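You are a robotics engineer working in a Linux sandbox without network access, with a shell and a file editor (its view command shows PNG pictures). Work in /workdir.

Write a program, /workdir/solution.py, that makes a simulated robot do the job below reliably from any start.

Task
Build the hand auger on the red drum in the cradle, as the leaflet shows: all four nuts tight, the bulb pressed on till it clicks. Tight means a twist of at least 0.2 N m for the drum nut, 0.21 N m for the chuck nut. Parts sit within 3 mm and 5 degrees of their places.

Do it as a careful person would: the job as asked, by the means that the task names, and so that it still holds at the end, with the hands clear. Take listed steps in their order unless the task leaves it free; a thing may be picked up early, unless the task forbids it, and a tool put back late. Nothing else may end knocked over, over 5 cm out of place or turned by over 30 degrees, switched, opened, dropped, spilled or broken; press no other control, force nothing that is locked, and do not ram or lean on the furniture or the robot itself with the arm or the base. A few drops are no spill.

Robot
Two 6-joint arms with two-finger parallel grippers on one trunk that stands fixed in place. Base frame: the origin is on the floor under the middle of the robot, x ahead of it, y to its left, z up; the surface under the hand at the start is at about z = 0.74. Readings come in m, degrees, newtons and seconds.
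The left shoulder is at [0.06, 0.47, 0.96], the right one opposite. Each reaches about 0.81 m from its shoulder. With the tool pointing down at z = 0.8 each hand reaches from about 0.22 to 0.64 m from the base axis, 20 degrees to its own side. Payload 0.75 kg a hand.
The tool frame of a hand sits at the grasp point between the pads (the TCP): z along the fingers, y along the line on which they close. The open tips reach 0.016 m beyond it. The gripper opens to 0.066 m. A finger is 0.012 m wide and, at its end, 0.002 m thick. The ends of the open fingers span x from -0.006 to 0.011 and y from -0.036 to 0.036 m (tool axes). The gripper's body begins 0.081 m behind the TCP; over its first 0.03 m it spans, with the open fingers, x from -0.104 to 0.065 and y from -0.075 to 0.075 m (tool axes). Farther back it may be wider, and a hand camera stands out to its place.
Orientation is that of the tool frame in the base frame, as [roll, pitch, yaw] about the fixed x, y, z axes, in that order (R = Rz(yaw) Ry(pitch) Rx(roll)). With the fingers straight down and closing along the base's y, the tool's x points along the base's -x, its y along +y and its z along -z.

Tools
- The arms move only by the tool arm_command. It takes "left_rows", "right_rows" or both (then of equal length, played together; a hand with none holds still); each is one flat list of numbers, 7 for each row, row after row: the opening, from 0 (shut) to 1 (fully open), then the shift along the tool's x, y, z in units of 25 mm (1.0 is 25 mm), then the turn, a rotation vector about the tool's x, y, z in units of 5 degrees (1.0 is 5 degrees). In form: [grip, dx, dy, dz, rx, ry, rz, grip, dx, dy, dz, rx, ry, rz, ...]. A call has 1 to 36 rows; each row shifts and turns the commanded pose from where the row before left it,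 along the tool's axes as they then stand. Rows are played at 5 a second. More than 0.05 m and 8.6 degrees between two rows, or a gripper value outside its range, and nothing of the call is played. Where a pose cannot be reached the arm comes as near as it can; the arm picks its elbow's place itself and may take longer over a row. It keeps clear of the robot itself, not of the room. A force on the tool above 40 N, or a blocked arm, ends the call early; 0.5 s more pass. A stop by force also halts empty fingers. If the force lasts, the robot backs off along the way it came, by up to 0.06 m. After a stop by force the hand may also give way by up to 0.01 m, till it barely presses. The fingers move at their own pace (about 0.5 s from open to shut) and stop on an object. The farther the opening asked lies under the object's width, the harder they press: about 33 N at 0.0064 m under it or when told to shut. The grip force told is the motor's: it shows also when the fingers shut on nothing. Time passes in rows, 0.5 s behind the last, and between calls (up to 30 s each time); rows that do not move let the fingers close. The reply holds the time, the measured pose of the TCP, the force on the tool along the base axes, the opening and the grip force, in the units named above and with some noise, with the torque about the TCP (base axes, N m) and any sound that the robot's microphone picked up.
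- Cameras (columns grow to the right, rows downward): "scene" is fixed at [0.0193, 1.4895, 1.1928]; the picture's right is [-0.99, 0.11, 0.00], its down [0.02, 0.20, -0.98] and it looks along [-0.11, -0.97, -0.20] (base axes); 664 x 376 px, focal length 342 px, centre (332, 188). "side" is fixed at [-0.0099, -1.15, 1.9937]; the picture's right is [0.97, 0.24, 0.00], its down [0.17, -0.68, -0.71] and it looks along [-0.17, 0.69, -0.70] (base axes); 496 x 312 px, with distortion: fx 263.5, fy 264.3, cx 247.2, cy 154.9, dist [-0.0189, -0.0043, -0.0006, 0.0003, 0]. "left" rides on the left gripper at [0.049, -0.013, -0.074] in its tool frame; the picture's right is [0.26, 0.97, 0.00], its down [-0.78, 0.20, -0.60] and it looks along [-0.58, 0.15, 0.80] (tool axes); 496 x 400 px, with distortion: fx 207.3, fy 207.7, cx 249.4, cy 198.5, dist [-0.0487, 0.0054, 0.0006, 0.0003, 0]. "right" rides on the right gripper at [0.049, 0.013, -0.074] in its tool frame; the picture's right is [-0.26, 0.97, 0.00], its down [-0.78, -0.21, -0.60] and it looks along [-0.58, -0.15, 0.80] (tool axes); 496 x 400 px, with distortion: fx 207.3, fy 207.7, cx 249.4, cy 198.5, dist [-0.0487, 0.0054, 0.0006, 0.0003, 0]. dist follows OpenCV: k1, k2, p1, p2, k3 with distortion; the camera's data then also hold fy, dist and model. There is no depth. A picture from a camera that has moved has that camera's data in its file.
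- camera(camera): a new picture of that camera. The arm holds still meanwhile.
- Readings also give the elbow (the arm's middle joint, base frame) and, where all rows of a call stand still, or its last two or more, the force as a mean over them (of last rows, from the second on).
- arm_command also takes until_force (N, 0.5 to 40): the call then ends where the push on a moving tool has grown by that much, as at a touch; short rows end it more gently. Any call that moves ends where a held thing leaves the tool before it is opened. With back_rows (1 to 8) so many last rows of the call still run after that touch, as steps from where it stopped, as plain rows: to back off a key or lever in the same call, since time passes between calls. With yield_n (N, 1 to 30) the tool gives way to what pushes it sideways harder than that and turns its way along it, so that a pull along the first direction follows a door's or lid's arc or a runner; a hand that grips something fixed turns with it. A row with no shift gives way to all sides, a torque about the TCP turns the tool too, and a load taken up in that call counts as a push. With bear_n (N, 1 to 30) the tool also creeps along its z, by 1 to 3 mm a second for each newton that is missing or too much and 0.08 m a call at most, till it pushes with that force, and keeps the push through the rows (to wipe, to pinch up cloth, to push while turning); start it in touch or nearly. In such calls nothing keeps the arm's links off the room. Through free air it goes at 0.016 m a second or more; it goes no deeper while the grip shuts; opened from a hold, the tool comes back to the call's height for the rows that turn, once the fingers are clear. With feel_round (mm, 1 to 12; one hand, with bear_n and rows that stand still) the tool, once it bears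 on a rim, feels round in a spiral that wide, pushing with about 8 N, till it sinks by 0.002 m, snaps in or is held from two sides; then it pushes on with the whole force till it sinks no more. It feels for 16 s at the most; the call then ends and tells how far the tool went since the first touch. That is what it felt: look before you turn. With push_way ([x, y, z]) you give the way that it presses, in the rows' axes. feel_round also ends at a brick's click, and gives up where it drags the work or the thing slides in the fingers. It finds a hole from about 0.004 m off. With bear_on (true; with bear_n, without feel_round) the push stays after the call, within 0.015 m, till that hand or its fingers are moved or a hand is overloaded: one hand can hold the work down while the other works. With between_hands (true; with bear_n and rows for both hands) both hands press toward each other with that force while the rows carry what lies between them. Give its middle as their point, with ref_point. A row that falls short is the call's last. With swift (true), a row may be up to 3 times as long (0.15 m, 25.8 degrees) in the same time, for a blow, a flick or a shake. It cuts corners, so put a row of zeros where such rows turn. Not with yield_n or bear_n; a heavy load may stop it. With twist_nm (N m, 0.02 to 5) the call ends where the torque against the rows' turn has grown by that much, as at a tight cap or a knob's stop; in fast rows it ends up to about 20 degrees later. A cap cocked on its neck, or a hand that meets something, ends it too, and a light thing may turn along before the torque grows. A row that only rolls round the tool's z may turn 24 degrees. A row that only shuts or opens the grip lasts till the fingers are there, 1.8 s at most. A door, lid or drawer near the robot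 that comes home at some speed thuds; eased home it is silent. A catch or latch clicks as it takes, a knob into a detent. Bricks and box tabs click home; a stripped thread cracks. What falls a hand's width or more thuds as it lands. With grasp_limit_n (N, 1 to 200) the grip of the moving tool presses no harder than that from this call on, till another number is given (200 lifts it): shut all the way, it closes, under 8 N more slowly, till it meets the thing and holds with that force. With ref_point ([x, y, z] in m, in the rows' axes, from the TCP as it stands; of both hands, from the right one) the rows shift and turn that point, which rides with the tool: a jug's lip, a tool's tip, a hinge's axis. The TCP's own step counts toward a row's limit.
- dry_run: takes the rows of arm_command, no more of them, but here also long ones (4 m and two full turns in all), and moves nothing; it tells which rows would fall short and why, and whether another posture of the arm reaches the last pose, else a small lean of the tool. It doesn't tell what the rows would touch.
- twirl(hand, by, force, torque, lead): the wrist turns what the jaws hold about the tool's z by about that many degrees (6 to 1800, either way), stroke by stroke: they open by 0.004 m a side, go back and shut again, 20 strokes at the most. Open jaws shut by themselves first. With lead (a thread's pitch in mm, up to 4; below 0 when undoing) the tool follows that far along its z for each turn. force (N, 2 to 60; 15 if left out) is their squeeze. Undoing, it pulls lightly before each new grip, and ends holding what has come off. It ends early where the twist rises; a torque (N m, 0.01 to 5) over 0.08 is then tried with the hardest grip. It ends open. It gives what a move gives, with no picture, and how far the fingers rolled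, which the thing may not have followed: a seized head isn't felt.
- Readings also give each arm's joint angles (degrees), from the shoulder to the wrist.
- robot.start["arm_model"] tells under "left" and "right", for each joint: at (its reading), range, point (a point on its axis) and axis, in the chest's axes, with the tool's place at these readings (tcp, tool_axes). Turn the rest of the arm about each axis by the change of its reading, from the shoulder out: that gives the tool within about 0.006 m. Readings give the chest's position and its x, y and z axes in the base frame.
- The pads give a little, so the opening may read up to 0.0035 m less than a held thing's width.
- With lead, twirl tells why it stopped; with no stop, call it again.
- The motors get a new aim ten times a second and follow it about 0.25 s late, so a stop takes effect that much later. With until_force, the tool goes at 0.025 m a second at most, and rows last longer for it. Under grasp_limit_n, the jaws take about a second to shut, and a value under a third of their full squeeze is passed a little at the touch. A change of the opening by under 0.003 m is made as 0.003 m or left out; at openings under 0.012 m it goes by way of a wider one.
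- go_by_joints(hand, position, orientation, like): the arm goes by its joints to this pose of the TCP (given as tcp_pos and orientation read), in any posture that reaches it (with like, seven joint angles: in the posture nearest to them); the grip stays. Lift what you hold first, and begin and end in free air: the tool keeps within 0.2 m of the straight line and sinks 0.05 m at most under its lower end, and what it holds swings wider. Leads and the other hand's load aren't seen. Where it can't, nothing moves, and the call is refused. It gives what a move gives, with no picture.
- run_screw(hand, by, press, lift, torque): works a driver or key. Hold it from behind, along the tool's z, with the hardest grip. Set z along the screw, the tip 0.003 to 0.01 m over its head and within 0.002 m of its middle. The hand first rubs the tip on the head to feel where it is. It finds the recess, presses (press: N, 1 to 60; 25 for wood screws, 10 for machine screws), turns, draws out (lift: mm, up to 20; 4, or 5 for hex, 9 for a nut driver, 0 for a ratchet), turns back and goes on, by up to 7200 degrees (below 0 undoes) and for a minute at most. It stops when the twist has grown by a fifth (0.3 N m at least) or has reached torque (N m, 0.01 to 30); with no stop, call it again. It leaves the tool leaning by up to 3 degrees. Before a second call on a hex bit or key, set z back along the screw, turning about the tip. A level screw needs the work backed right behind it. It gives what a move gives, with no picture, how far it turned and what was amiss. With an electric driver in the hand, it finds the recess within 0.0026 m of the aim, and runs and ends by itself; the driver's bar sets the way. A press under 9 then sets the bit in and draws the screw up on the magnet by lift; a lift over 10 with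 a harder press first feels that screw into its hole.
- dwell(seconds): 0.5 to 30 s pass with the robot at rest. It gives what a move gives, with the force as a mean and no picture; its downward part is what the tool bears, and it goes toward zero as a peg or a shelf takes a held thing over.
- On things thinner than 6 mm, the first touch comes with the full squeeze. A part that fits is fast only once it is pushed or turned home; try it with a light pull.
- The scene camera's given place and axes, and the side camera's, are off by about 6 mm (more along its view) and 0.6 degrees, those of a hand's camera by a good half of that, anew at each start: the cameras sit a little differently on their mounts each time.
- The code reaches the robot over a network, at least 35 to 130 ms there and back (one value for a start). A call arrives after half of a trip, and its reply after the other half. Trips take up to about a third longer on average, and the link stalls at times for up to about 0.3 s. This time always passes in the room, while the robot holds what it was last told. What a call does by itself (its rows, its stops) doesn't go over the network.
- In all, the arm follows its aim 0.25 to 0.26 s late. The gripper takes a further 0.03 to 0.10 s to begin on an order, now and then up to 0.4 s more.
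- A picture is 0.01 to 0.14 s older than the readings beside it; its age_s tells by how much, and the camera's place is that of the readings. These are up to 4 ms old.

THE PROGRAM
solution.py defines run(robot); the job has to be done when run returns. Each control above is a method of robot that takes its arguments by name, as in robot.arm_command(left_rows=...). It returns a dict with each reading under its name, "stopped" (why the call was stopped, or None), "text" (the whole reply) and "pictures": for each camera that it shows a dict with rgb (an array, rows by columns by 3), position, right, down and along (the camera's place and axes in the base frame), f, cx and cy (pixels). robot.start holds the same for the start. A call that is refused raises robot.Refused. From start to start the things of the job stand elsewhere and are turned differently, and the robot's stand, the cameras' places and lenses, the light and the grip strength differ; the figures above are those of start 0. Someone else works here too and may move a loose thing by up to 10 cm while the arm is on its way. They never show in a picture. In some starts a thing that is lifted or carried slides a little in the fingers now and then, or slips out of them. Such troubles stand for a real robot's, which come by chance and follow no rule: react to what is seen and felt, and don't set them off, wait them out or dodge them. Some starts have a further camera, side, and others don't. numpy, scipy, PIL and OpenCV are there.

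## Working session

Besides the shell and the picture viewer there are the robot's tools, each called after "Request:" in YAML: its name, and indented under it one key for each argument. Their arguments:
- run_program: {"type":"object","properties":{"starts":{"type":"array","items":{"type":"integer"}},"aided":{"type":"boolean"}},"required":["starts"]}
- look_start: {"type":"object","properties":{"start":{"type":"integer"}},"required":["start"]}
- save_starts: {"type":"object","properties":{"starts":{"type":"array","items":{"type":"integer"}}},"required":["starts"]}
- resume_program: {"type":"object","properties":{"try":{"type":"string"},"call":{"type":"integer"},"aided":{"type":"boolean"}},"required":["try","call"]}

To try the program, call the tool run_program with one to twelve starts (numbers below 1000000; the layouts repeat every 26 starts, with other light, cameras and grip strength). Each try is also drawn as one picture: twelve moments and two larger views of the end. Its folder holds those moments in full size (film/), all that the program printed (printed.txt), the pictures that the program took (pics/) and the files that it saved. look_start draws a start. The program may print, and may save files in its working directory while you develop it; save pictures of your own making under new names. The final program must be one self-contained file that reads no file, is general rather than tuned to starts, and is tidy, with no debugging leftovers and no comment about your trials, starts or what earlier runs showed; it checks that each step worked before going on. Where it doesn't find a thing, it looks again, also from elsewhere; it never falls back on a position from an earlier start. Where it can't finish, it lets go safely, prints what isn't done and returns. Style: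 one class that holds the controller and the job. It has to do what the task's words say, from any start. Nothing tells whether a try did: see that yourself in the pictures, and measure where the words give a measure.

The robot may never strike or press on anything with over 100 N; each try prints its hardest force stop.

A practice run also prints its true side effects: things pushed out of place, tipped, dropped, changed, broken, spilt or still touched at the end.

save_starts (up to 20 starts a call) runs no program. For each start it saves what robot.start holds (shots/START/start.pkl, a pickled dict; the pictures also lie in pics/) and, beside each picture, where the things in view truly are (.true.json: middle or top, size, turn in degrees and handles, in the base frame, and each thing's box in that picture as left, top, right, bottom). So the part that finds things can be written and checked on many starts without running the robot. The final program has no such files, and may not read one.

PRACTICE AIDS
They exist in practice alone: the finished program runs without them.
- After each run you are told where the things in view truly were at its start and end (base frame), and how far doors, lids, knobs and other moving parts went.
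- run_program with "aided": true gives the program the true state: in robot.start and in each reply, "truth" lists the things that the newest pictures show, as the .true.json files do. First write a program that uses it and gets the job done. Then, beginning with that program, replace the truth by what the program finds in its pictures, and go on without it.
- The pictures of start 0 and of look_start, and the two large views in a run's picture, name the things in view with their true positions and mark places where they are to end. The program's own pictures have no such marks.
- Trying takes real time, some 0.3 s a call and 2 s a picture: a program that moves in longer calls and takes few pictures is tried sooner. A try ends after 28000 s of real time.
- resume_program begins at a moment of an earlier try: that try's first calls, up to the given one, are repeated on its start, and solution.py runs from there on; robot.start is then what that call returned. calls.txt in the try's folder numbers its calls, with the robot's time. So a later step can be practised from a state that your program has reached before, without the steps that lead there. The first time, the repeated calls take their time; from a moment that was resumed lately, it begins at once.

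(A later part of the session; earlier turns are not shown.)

```bash
cd /workdir; ls dev; wc -l dev/*.py; cat dev/mk.sh; cat dev/geo.py
```

```text
__pycache__
base.py
dbg.py
e1.py
e2.py
e3.py
e4.py
e5.py
e6.py
e7.py
e8.py
e9.py
full.py
geo.py
hand.py
harness.py
job_0.py
job_1.py
kin.py
lib.py
mk.sh
shapefit.py
shapes.py
sight.py
t1.py
    74 dev/base.py
    34 dev/dbg.py
    27 dev/e1.py
    18 dev/e2.py
    16 dev/e3.py
    15 dev/e4.py
    20 dev/e5.py
    29 dev/e6.py
     9 dev/e7.py
    21 dev/e8.py
    20 dev/e9.py
   897 dev/full.py
   305 dev/geo.py
    69 dev/hand.py
   198 dev/harness.py
   294 dev/job_0.py
    81 dev/job_1.py
    67 dev/kin.py
   522 dev/lib.py
    45 dev/shapefit.py
    52 dev/shapes.py
    29 dev/sight.py
    59 dev/t1.py
  2901 total
#!/bin/sh
cd /workdir/dev
cat geo.py kin.py hand.py shapes.py sight.py > lib.py
cat lib.py job_*.py > full.py
if [ -n "$1" ]; then cat full.py harness.py $1 > ../solution.py; fi
from types import SimpleNamespace as Bag

import cv2
import numpy as np
from scipy.optimize import least_squares
from scipy.spatial import ConvexHull
from scipy.spatial.transform import Rotation

MM = 0.001
UP = np.array([0.0, 0.0, 1.0])


# ---------------------------------------------------------------- frames

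def unit(v):
    return v / np.maximum(np.linalg.norm(v, axis=-1, keepdims=True), 1e-12)


def turn(axis, degrees):
    """Rotation matrix about the x, y or z axis."""
    c, s = np.cos(np.radians(degrees)), np.sin(np.radians(degrees))
    if axis == 'x':
        return np.array([[1, 0, 0], [0, c, -s], [0, s, c]])
    if axis == 'y':
        return np.array([[c, 0, s], [0, 1, 0], [-s, 0, c]])
    return np.array([[c, -s, 0], [s, c, 0], [0, 0, 1]])


def spin(vector):
    """Rotation matrix of a rotation vector in degrees."""
    return cv2.Rodrigues(np.radians(np.asarray(vector, float)))[0]


def spin_of(rotation):
    return np.degrees(Rotation.from_matrix(rotation).as_rotvec())


def pose(position=(0, 0, 0), rotation=np.eye(3)):
    matrix = np.eye(4)
    matrix[:3, :3], matrix[:3, 3] = rotation, position
    return matrix


def inverse(matrix):
    return pose(-matrix[:3, :3].T @ matrix[:3, 3], matrix[:3, :3].T)


def carry(matrix, points):
    return np.asarray(points) @ matrix[:3, :3].T + matrix[:3, 3]


def nudged(matrix, change):
    """A pose shifted (m) and turned (degrees) about its own origin, along the outer axes."""
    return pose(matrix[:3, 3] + change[:3], spin(change[3:6]) @ matrix[:3, :3])


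def wrap(degrees, period=360):
    return (degrees + period / 2) % period - period / 2


def heading(v):
    return np.degrees(np.arctan2(v[1], v[0]))


def polar(radius, degrees, z=0.0):
    return np.array([radius * np.cos(np.radians(degrees)), radius * np.sin(np.radians(degrees)), z])


# ---------------------------------------------------------------- solids

def lathe(outline, at=(0, 0, 0)):
    """A solid of revolution about z from a closed (radius, height) outline in mm."""
    return Bag(outline=np.array(outline, float) * MM, at=np.array(at, float) * MM)


def hull(corners):
    """A convex solid from its corners in mm."""
    points = np.array(corners, float) * MM
    convex = ConvexHull(points)
    edges = []
    for face, (simplex, neighbours) in enumerate(zip(convex.simplices, convex.neighbors)):
        for k, other in enumerate(neighbours):
            if other > face and convex.equations[face, :3] @ convex.equations[other, :3] < 0.995:
                edges.append((*points[np.delete(simplex, k)], convex.equations[face, :3], convex.equations[other, :3]))
    return Bag(outline=None, planes=np.unique(convex.equations.round(7), axis=0), edges=np.array(edges), points=points)


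def wire(*lines):
    """Bare straight edges between corners in mm, which hide nothing."""
    return Bag(outline=None, planes=None, lines=np.array(lines, float) * MM)


def cast(shape, origin, rays):
    """Distance along each unit ray to the first surface of a shape (a list of solids)."""
    nearest = np.full(len(rays), np.inf)
    with np.errstate(all='ignore'):
        for solid in shape:
            if solid.outline is None and solid.planes is None:
                continue
            if solid.outline is None:
                slope = rays @ solid.planes[:, :3].T
                t = -(solid.planes[:, :3] @ origin + solid.planes[:, 3]) / slope
                enter, leave = np.where(slope < 0, t, 0).max(1), np.where(slope >= 0, t, np.inf).min(1)
                nearest = np.minimum(nearest, np.where((enter < leave) & (enter > 0), enter, np.inf))
                continue
            o = origin - solid.at
            a, b, c = (rays[:, :2] ** 2).sum(1), rays[:, :2] @ o[:2], o[:2] @ o[:2]
            for (r0, z0), (r1, z1) in zip(solid.outline, np.roll(solid.outline, -1, 0)):
                if z0 == z1:
                    t = (z0 - o[2]) / rays[:, 2]
                    square = a * t * t + 2 * b * t + c
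                    hits = [(t, (square - r0 * r0) * (square - r1 * r1) <= 0)]
                elif r0 or r1:
                    k = (r1 - r0) / (z1 - z0)
                    u, v = k * rays[:, 2], r0 + k * (o[2] - z0)
                    root = np.sqrt((b - u * v) ** 2 - (a - u * u) * (c - v * v))
                    both = [(u * v - b + s * root) / (a - u * u) for s in (-1, 1)]
                    hits = [(t, (o[2] + t * rays[:, 2] - z0) * (o[2] + t * rays[:, 2] - z1) <= 0) for t in both]
                else:
                    continue
                for t, valid in hits:
                    nearest = np.where(valid & (t > 0) & (t < nearest), t, nearest)
    return nearest


def edge_points(shape, eye, spacing):
    """Points and tangents on the creases and limbs of a shape as it is seen from the eye."""
    points, tangents = [], []

    def line(a, b):
        count = int(np.linalg.norm(np.cross(b - a, unit(a - eye))) / spacing + 0.5)
        if count:
            points.append(a + np.outer((np.arange(count) + 0.5) / count, b - a))
            tangents.append(np.tile(unit(b - a), (count, 1)))

    for solid in shape:
        if solid.outline is None and solid.planes is None:
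            for a, b in solid.lines:
                line(a, b)
            continue
        if solid.outline is None:
            for a, b, one, two in solid.edges:
                facing = one @ (eye - a), two @ (eye - a)
                if max(facing) > 0 and (min(facing) < 0 or one @ two < 0.6):
                    line(a, b)
            continue
        o = eye - solid.at
        for (r0, z0), (r1, z1) in zip(solid.outline, np.roll(solid.outline, -1, 0)):
            if r0:
                angles = np.linspace(0, 2 * np.pi, max(10, int(2 * np.pi * r0 / spacing)), endpoint=False)
                ring = np.c_[np.cos(angles), np.sin(angles), 0 * angles]
                points.append(solid.at + r0 * ring + z0 * UP)
                tangents.append(np.cross(UP, ring))
            if z1 > z0 and (r0 or r1):
                cosine = (r0 + (r1 - r0) / (z1 - z0) * (o[2] - z0)) / max(np.hypot(o[0], o[1]), 1e-9)
                for side in (-1, 1) if abs(cosine) < 1 else ():
                    angle = heading(o) + side * np.degrees(np.arccos(cosine))
                    line(solid.at + polar(r0, angle, z0), solid.at + polar(r1, angle, z1))
    return np.vstack(points), np.vstack(tangents)


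# ---------------------------------------------------------------- pictures

def make_view(picture):
    """A picture with its lens and its camera's pose as read."""
    rotation = Rotation.from_matrix(np.array([picture['right'], picture['down'], picture['along']]).T).as_matrix()
    return Bag(rgb=np.asarray(picture['rgb']).astype(np.float32), pose=pose(picture['position'], rotation),
               focal=np.array([picture['f'], picture.get('fy', picture['f'])]),
               centre=np.array([picture['cx'], picture['cy']]), dist=np.array(picture.get('dist', np.zeros(5)), float))


def distort(view, xy):
    k1, k2, p1, p2, k3 = view.dist
    x, y = xy[..., 0], xy[..., 1]
    r = np.minimum(x * x + y * y, 4)
    scale = 1 + r * (k1 + r * (k2 + r * k3))
    return np.stack([x * scale + 2 * p1 * x * y + p2 * (r + 2 * x * x), y * scale + 2 * p2 * x * y + p1 * (r + 2 * y * y)], -1)


def project(view, points):
    """Pixels of points that are given in the camera's frame."""
    return distort(view, points[..., :2] / np.maximum(points[..., 2:], 1e-4)) * view.focal + view.centre - 0.5


def rays_of(view, pixels):
    wanted = (np.asarray(pixels, float) + 0.5 - view.centre) / view.focal
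    xy = wanted
    for _ in range(6):
        xy = xy + wanted - distort(view, xy)
    return unit(np.concatenate([xy, np.ones_like(xy[..., :1])], -1))


def sample(image, pixels):
    flat = np.asarray(pixels, np.float32).reshape(len(pixels), -1, 2)
    values = cv2.remap(image, flat, None, cv2.INTER_LINEAR, borderMode=cv2.BORDER_REPLICATE)
    return values.reshape(pixels.shape[:-1] + image.shape[2:])


def depth_of(things, rays):
    """Distance to the nearest of some (shape, pose in the camera's frame) along each ray."""
    depth = np.full(len(rays), np.inf)
    for shape, place in things:
        depth = np.minimum(depth, cast(shape, inverse(place)[:3, 3], rays @ place[:3, :3]))
    return depth


def contour(view, shape, place, screens=(), step=2.5):
    """The visible edges of a shape at a pose in the camera's frame; screens may hide some of them."""
    eye = inverse(place)[:3, 3]
    local, tangents = edge_points(shape, eye, step * np.linalg.norm(eye) / view.focal[0])
    points = carry(place, local)
    pixels = project(view, points)
    along = project(view, carry(place, local + 1e-4 * tangents)) - pixels
    normals = unit(along[:, ::-1] * [1, -1])
    reach = np.linalg.norm(points, axis=1)
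    keep = (points[:, 2] > 0.01) & (pixels > 4).all(1) & (pixels < np.array(view.rgb.shape[1::-1]) - 5).all(1)
    index = np.flatnonzero(keep)
    local, pixels, normals, reach = local[keep], pixels[keep], normals[keep], reach[keep]
    offsets = np.array([-0.1, 0.1, -1.5, 1.5])
    rays = rays_of(view, pixels + offsets[:, None, None] * normals).reshape(-1, 3)
    own = depth_of([(shape, place)], rays).reshape(4, -1) - reach
    other = depth_of(screens, rays).reshape(4, -1) - reach
    slack = 0.004 * reach + 0.3 * MM
    keep = (own[:2].max(0) > -slack) & (other.min(0) > -3 * MM)
    side = np.isinf(own[1]).astype(int) - np.isinf(own[0])
    inner = (side == 0) & np.isfinite(own).any(0)
    keep &= ~inner | np.isfinite(own).all(0)
    normals = normals * np.where(side < 0, -1, 1)[:, None]
    return Bag(local=local[keep], pixels=pixels[keep], normals=normals[keep], outer=~inner[keep], index=index[keep])


def edge_strength(view, pixels, normals, reach):
    """Colour slope across each edge point, every half pixel within reach of it."""
    steps = np.arange(-reach - 1, reach + 1.01, 0.5)
    line = pixels[:, None] + steps[:, None] * normals[:, None]
    aside = normals[:, None, ::-1] * [1, -1]
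    colours = sum(sample(view.rgb, line + k * aside) for k in (-0.9, 0, 0.9)) / 3
    slope = (colours[:, 4:] + colours[:, 3:-1] - colours[:, 1:-3] - colours[:, :-4]) / 3
    return steps[2:-2], np.linalg.norm(slope, axis=2)


def match_edges(view, edges, reach):
    """For each edge point the offset to the picture's likeliest edge, and how much to trust it."""
    steps, strength = edge_strength(view, edges.pixels, edges.normals, np.ceil(reach) + 1)
    left, middle, right = strength[:, :-2], strength[:, 1:-1], strength[:, 2:]
    score = ((middle >= left) & (middle > right)) * middle / (middle + 25) * np.exp(-(steps[1:-1] / reach) ** 2)
    rows, best = np.arange(len(score)), score.argmax(1)
    a, b, c = left[rows, best], middle[rows, best], right[rows, best]
    offset = steps[1:-1][best] + 0.25 * (a - c) / np.minimum(a - 2 * b + c, -1e-6)
    trust = (score[rows, best] > 0) * np.clip((b - 4) / 12, 0, 1)
    return np.where(trust > 0, offset, 0), trust


def fit(layout, spread, reaches=(5, 3, 2, 1.5, 1.5), start=None):
    """Fits parameters so that modelled edges meet those in the pictures.

    layout(x) lists (view, shape, pose in the camera's frame, screens); spread is each parameter's prior deviation from zero.
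    """
    spread = np.array(spread, float)
    x = np.zeros(len(spread)) if start is None else np.array(start, float)
    result = Bag(x=x, score=0.0, scores=[], count=0, error=spread, covariance=np.diag(spread ** 2))
    for reach in reaches:
        items = layout(x)
        varied = [layout(x + 0.01 * spread * e) for e in np.eye(len(x))]
        slopes, offsets, weights, scores = [], [], [], []
        for k, (view, shape, place, screens) in enumerate(items):
            edges = contour(view, shape, place, screens)
            if len(edges.local) < 3:
                scores.append(0.0)
                continue
            offset, trust = match_edges(view, edges, reach)
            moved = np.array([project(view, carry(other[k][2], edges.local)) for other in varied])
            slopes.append(((moved - edges.pixels) * edges.normals).sum(2).T / 0.01)
            offsets.append(offset)
            weights.append(trust * np.where(edges.outer, 1.0, 0.4))
            scores.append(np.average(trust * (abs(offset) < 1), weights=np.where(edges.outer, 1.0, 0.2)))
        if not slopes:
            return result
        slope, offset, weight = np.vstack(slopes), np.concatenate(offsets), np.concatenate(weights)
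        step = np.zeros(len(x))
        for scale in np.array([1, 0.6, 0.4, 0.3, 0.3]) * reach:
            w = weight / (1 + ((offset - slope @ step) / scale) ** 2) ** 2
            normal = slope.T @ (slope * w[:, None]) + np.eye(len(x))
            step = np.linalg.solve(normal, slope.T @ (w * offset) - x / spread)
        x = x + step * spread
        covariance = np.linalg.inv(normal) * np.outer(spread, spread)
        result = Bag(x=x, score=float(np.mean(scores)), scores=scores, count=len(offset), error=np.sqrt(np.diag(covariance)),
                     covariance=covariance, rms=np.sqrt(np.average((offset - slope @ step) ** 2, weights=w + 1e-9)))
    return result


def best_shift(view, edges, reach):
    """The shift in the picture, within reach, that lays the edge points best on edges."""
    smooth = cv2.GaussianBlur(view.rgb, (0, 0), 1.0)
    dx, dy = cv2.Sobel(smooth, -1, 1, 0) / 8, cv2.Sobel(smooth, -1, 0, 1) / 8
    pad = reach + 1
    dx, dy = (cv2.copyMakeBorder(d, pad, pad, pad, pad, cv2.BORDER_CONSTANT) for d in (dx, dy))
    total = np.zeros((2 * reach + 1,) * 2)
    for (u, v), (nx, ny), outer in zip(edges.pixels.round().astype(int) + 1, edges.normals, edges.outer):
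        window = slice(v, v + 2 * reach + 1), slice(u, u + 2 * reach + 1)
        across = np.linalg.norm(dx[window] * nx + dy[window] * ny, axis=2)
        along = np.linalg.norm(dx[window] * ny - dy[window] * nx, axis=2)
        total += (1.0 if outer else 0.4) * np.maximum(across - along, 0) / (across + 8)
    v, u = np.unravel_index(total.argmax(), total.shape)
    return np.array([u, v]) - reach, total.max() / max(np.where(edges.outer, 1.0, 0.4).sum(), 1)
```

```bash
cd /workdir; cat dev/kin.py dev/hand.py dev/shapes.py dev/sight.py
```

```text
# ---------------------------------------------------------------- the arms

UPPER_ARM, FOREARM, HAND = np.array([0.0595, 0.0, 0.3]), 0.3, 0.1997
LOWEST = np.array([-170, -100, 16, -170, 8, -172.0])
HIGHEST = np.array([170, 68, 150, 170, 123, 172.0])
STIFFNESS = np.array([1.9, 1.9, 3.3, 0.7, 1.1, 0.4])
FRICTION = np.array([0.28, 2.2, 1.6, 0.1, 0.24, 0.05])
IDLE_TORQUE = np.array([0, -0.6, -0.1, 0, 0, 0])
SAG = np.array([0, 2.3, 0.7, 1.0, -1.0, 0])
ONSET = np.array([0.05, 0.03, 0.2, 0.3, 0.3, 0.3])
DOWN = np.diag([-1.0, 1.0, -1.0])
OPENING = 0.066


def chain(arm, q):
    """The elbow, the wrist, the six joint axes and the tool's pose at some joint angles."""
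    waist = turn('z', q[0])
    elbow = arm.shoulder + waist @ turn('y', q[1]) @ UPPER_ARM
    forearm = waist @ turn('y', q[1] + q[2]) @ turn('z', q[3])
    wrist = elbow + FOREARM * forearm[:, 2]
    tool = forearm @ turn('y', q[4]) @ turn('z', q[5])
    axes = np.array([UP, waist[:, 1], waist[:, 1], forearm[:, 2], forearm[:, 1], tool[:, 2]])
    return elbow, wrist, axes, pose(wrist + HAND * tool[:, 2], tool)


def forward(arm, q):
    return chain(arm, q)[3]


def jacobian(arm, q, point=(0, 0, 0)):
    """Shift (m) of a point of the tool and turn (degrees) of the tool for a degree of each joint."""
    elbow, wrist, axes, tool = chain(arm, q)
    levers = carry(tool, point) - np.array([arm.shoulder, arm.shoulder, elbow, wrist, wrist, wrist])
    return np.vstack([np.radians(np.cross(axes, levers)).T, axes.T])


def backward(arm, tool):
    """Joint angles for a tool pose, or None where the arm is too short."""
    wrist = tool[:3, 3] - HAND * tool[:3, 2] - arm.shoulder
    upper, kink = np.linalg.norm(UPPER_ARM), np.arctan2(UPPER_ARM[0], UPPER_ARM[2])
    cosine = (wrist @ wrist - upper ** 2 - FOREARM ** 2) / (2 * upper * FOREARM)
    if abs(cosine) > 1:
        return None
    bend = np.arccos(cosine)
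    lean = np.arctan2(np.hypot(wrist[0], wrist[1]), wrist[2]) - np.arctan2(FOREARM * np.sin(bend), upper + FOREARM * cosine)
    waist, shoulder, elbow = heading(wrist), np.degrees(lean - kink), np.degrees(bend + kink)
    rest = (turn('z', waist) @ turn('y', shoulder + elbow)).T @ tool[:3, :3]
    return np.array([waist, shoulder, elbow, heading(rest[:2, 2]), np.degrees(np.arccos(np.clip(rest[2, 2], -1, 1))),
                     heading([-rest[2, 0], rest[2, 1]])])


def attitude(azimuth, tilt, roll=0.0):
    """A tool that points down, leant by tilt so that its fingers point toward the azimuth, then rolled."""
    return turn('z', azimuth) @ turn('y', -tilt) @ DOWN @ turn('z', roll)


def between(a, b, share):
    change = spin_of(b[:3, :3] @ a[:3, :3].T)
    return nudged(a, share * np.r_[b[:3, 3] - a[:3, 3], change])


def apart(a, b):
    """Distance (m) and angle (degrees) between two poses."""
    cosine = (np.trace(a[:3, :3].T @ b[:3, :3]) - 1) / 2
    return np.linalg.norm(a[:3, 3] - b[:3, 3]), np.degrees(np.arccos(np.clip(cosine, -1, 1)))


# ---------------------------------------------------------------- the gripper

FINGERS = [[hull([(x, side * y, z) for x, y, z in [(-3.1, 0, 16), (6.65, 0, 16), (-3.1, 1.9, 16), (6.65, 1.9, 16),
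                                                    (-27, 6.6, -50), (22, 6.6, -50), (-27, 31, -50), (20, 31, -50)]]),
            hull([(x, side * y, z) for x, z in [(12, -24), (27, -33), (32, -42), (30, -51), (24, -75), (-22, -75), (-27, -50)]
                  for y in (1.6 - z / 10, 34)])] for side in (1, -1)]
FINGER_EDGES = [[wire([(-3.75, side * 0.13, 14.2), (-19, side * 4.4, -28)], [(-0.7, 0, 16), (4.2, 0, 16)],
                      [(7.2, side * 3.2, 13.1), (11.7, side * 13.1, -9.2)])] for side in (1, -1)]


def box_points(x, y, z, spacing):
    """Points (m) on the faces of a box whose spans are given in mm."""
    lines = [np.linspace(low, high, int(np.ceil(abs(high - low) / spacing)) + 1) for low, high in (x, y, z)]
    points = np.stack(np.meshgrid(*lines), -1).reshape(-1, 3)
    return points[((points == points.min(0)) | (points == points.max(0))).any(1)] * MM


def finger_points():
    depths = [-75, -50, -33, -20, 16]
    bounds = [(-22, -27, -21, -16.1, -3.1), (24, 32, 27, 13.9, 6.7), (9, 6.6, 4.9, 3.6, 0), (34, 34, 25, 17.9, 1.9)]
    slices = []
    for z in (16, 12, 8, 3, -2, -8, -14, -20, -27, -34, -42, -50, -62, -75):
        x0, x1, y0, y1 = (np.interp(z, depths, bound) for bound in bounds)
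        slices.append(box_points((x0, x1), (y0, y1), (z, z), 6 if z > -25 else 11))
    return np.vstack(slices)


FINGER_POINTS = finger_points()
BODY_POINTS = np.vstack([box_points(*spans, 12) for spans in [
    ((-15, 33), (-75, 75), (-105, -75)), ((-40, 25), (-25, 25), (-225, -105)),
    ((-110, -40), (-21, 21), (-140, -85)), ((42, 66), (-24, 24), (-92, -69))]])


def hand_points(opening):
    finger = FINGER_POINTS + [0, opening / 2, 0]
    return np.vstack([finger, finger * [1, -1, 1], BODY_POINTS])


def finger_places(mount, opening):
    """The poses of the two fingers in the hand camera's frame."""
    return [inverse(mount) @ pose([0, side * opening / 2, 0]) for side in (1, -1)]


def fit_mount(views, mount):
    """The hand camera's true pose on the tool, from pictures of the fingers at several openings, the widest first."""
    def moved(x):
        return nudged(mount, np.r_[x[:3] * MM, x[3:]])

    def layout(x):
        return [(view, shape, place, ()) for view in views
                for shape, place in zip(FINGER_EDGES, finger_places(moved(x), view.opening))]

    wide, narrow = (cv2.GaussianBlur(view.rgb, (0, 0), 1) + 1 for view in views[:2])
    gain = np.median((narrow / wide).reshape(-1, 3), axis=0)
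    change = np.minimum(4 * np.linalg.norm(narrow / gain - wide, axis=2), 100).astype(np.float32)
    tip, seen = np.array([0.002, 0, 0.016]), []
    for view, shape, place, _ in layout(np.zeros(6))[2:4]:
        shift = best_shift(Bag(rgb=cv2.merge([change] * 3)), contour(view, shape, place), 16)[0]
        seen.append(project(view, carry(place, tip)) + shift)
    spread = np.array([3, 3, 3, 0.2, 0.2, 0.2])
    rough = least_squares(lambda x: np.r_[(np.array([project(view, carry(place, tip)) for view, _, place, _ in layout(x)[2:4]])
                                           - seen).ravel(), x / spread], np.zeros(6)).x
    found = fit(layout, 2 * spread, (3, 2, 1.5, 1.2), rough)
    return moved(found.x), found.score


PAD = np.array([0.001, 0.0, 0.007])


# ---------------------------------------------------------------- the parts (mm, from the middle of each one's foot)

TABLE, RIM, STUD_CIRCLE = 0.740, 0.803, 82.0
LUGS = (0, 120, 240)


def lug(azimuth, low, high):
    outline = [(65.6, 11.7), (65.6, -11.7)] + [polar(9.7, angle)[:2] + [STUD_CIRCLE, 0] for angle in (-90, -45, 0, 45, 90)]
    return hull([turn('z', azimuth) @ [x, y, z] for x, y in outline for z in (low, high)])


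def kind(name, shape, posts, weight=0.0):
    """A kind of part; posts are upright cylinders (x, y, radius, foot, top) that hold it, for keeping clear."""
    return Bag(name=name, shape=shape, posts=np.array(posts, float) * MM, weight=weight)


def around(radius, low, high):
    return [(*polar(STUD_CIRCLE, azimuth)[:2], radius, low, high) for azimuth in LUGS]


DRUM = kind('drum',
            [lathe([(0, -18.5), (66.9, -18.5), (66.9, 0), (64.7, 0), (64.7, -16.5), (0, -16.5)])]
            + [lug(azimuth, -5.5, 0) for azimuth in LUGS]
            + [lathe([(0, 0), (2.65, 0), (2.65, 18.6), (1.95, 19.3), (0, 19.3)], polar(STUD_CIRCLE, azimuth)) for azimuth in LUGS],
            [(0, 0, 67, -63, 0), (0, 0, 85, -63, -20), (0, 70, 45, -63, -50), (0, -70, 45, -63, -50)]
            + around(11, -6, 0) + around(3, 0, 19.5))
COIL = kind('coil',
            [lathe([(38.6, 0), (59.4, 0), (61.2, 1.7), (61.2, 28.6), (59.4, 30.3), (38.6, 30.3)]),
             lathe([(0, 58), (2.6, 58), (2.6, 196), (0, 196)])],
            [(0, 0, 64, 0, 31), (0, 0, 40, 30, 42), (0, 0, 20, 30, 54), (0, 0, 3.2, 0, 196)], 5.2)
COVER = kind('cover',
             [lathe([(0, 0), (67, 0), (67, 15.3), (18.5, 50.3), (18.5, 54.7), (12.1, 54.7), (12.1, 110.5), (9.6, 110.5),
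                     (9.6, 125.9), (4, 125.9), (4, 90), (0, 90)])]
             + [lug(azimuth, 0, 4.3) for azimuth in LUGS]
             + [lathe([(0, 4.3), (3.4, 4.3), (3.4, 4.31), (0, 4.31)], polar(STUD_CIRCLE, azimuth)) for azimuth in LUGS],
             [(0, 0, radius, 0, 15.3 + 0.72 * (69 - radius)) for radius in (67, 62, 56, 48, 38, 28)]
             + [(0, 0, 18.5, 0, 55), (0, 0, 12.1, 0, 111), (0, 0, 9.6, 0, 126)] + around(10, 0, 4.5), 1.0)
RING = kind('ring', [lathe([(12.7, 0), (21, 0), (21, 8.3), (12.7, 8.3)])], [(0, 0, 21, 0, 8.5)])
GRIP = kind('grip',
            [lathe([(12.9, 0), (19.1, 0), (19.1, 45), (12.9, 45)]),
             hull([(x, side * y, z) for x, low, high in ((16.5, 11.6, 42.4), (114.5, 0, 25.7)) for side in (1, -1)
                   for y, z in ((11.3, low + 1.5), (11.3, high - 1.5), (9.8, low), (9.8, high))])],
            [(0, 0, 19.3, 0, 45.5)] + [(x, 0, 13, 13 - 0.13 * x, 46 - 0.16 * x) for x in range(26, 110, 10)])
COLLET = kind('collet', [lathe([(3.2, 0), (7.9, 0), (7.9, 9.3), (6.4, 14), (3.2, 14)])], [(0, 0, 8, 0, 14)])
NUT = kind('nut', [lathe([(3.2, 0), (6.4, 0), (6.4, 5.7), (11.6, 5.7), (12.45, 6.5), (12.45, 14.1), (11.6, 15), (3.2, 15)])],
           [(0, 0, 12.5, 5.7, 15), (0, 0, 6.5, 0, 6)])
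CHUCK = kind('chuck', [lathe([(3.8, 0), (15.1, 0), (16, 0.9), (16, 28.8), (8.9, 35.9), (3.8, 35.9)])],
             [(0, 0, 16, 0, 31), (0, 0, 12, 0, 36)])
BULB = kind('bulb', [lathe([(0, 0), (6.7, 0), (6.7, 12.7), (5.3, 12.7), (9, 22), (11.5, 30), (10.4, 38), (5.4, 45.1), (0, 45.1)])],
            [(0, 0, 7, 0, 20), (0, 0, 12, 20, 47)])


def aimed(view, place, shift):
    """A pose swung about the camera so that it moves by some pixels in the picture."""
    middle = place[:3, 3]
    axis = np.cross(unit(middle), rays_of(view, project(view, middle) + shift))
    return pose(rotation=spin(np.degrees(axis))) @ place


def edge_score(view, edges):
    if edges.outer.sum() < 8:
        return 0.0
    offset, trust = match_edges(view, edges, 2)
    return (trust * (abs(offset) < 1.5))[edges.outer].mean()


def sight(view, shape, place, reach, yaws=(0,)):
    """A large thing's pose in the camera's frame, from a guess that may be off by reach pixels and by one of some yaws."""
    edges = contour(view, shape, place, view.screens, 5)
    if len(edges.local) < 20:
        return None
    place = aimed(view, place, best_shift(view, edges, reach)[0])
    spread = [0.01, 0.01, 0.015, 4, 4, 4]
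    for reaches in ((6, 4), (4, 3, 2, 1.5, 1.5)):
        turned = [place @ pose(rotation=turn('z', yaw)) for yaw in yaws]
        place = max(turned, key=lambda guess: edge_score(view, contour(view, shape, guess, view.screens, 4)))
        found = fit(lambda x: [(view, shape, nudged(place, x), view.screens)], spread, reaches)
        found.place = place = nudged(place, found.x)
    return found
```

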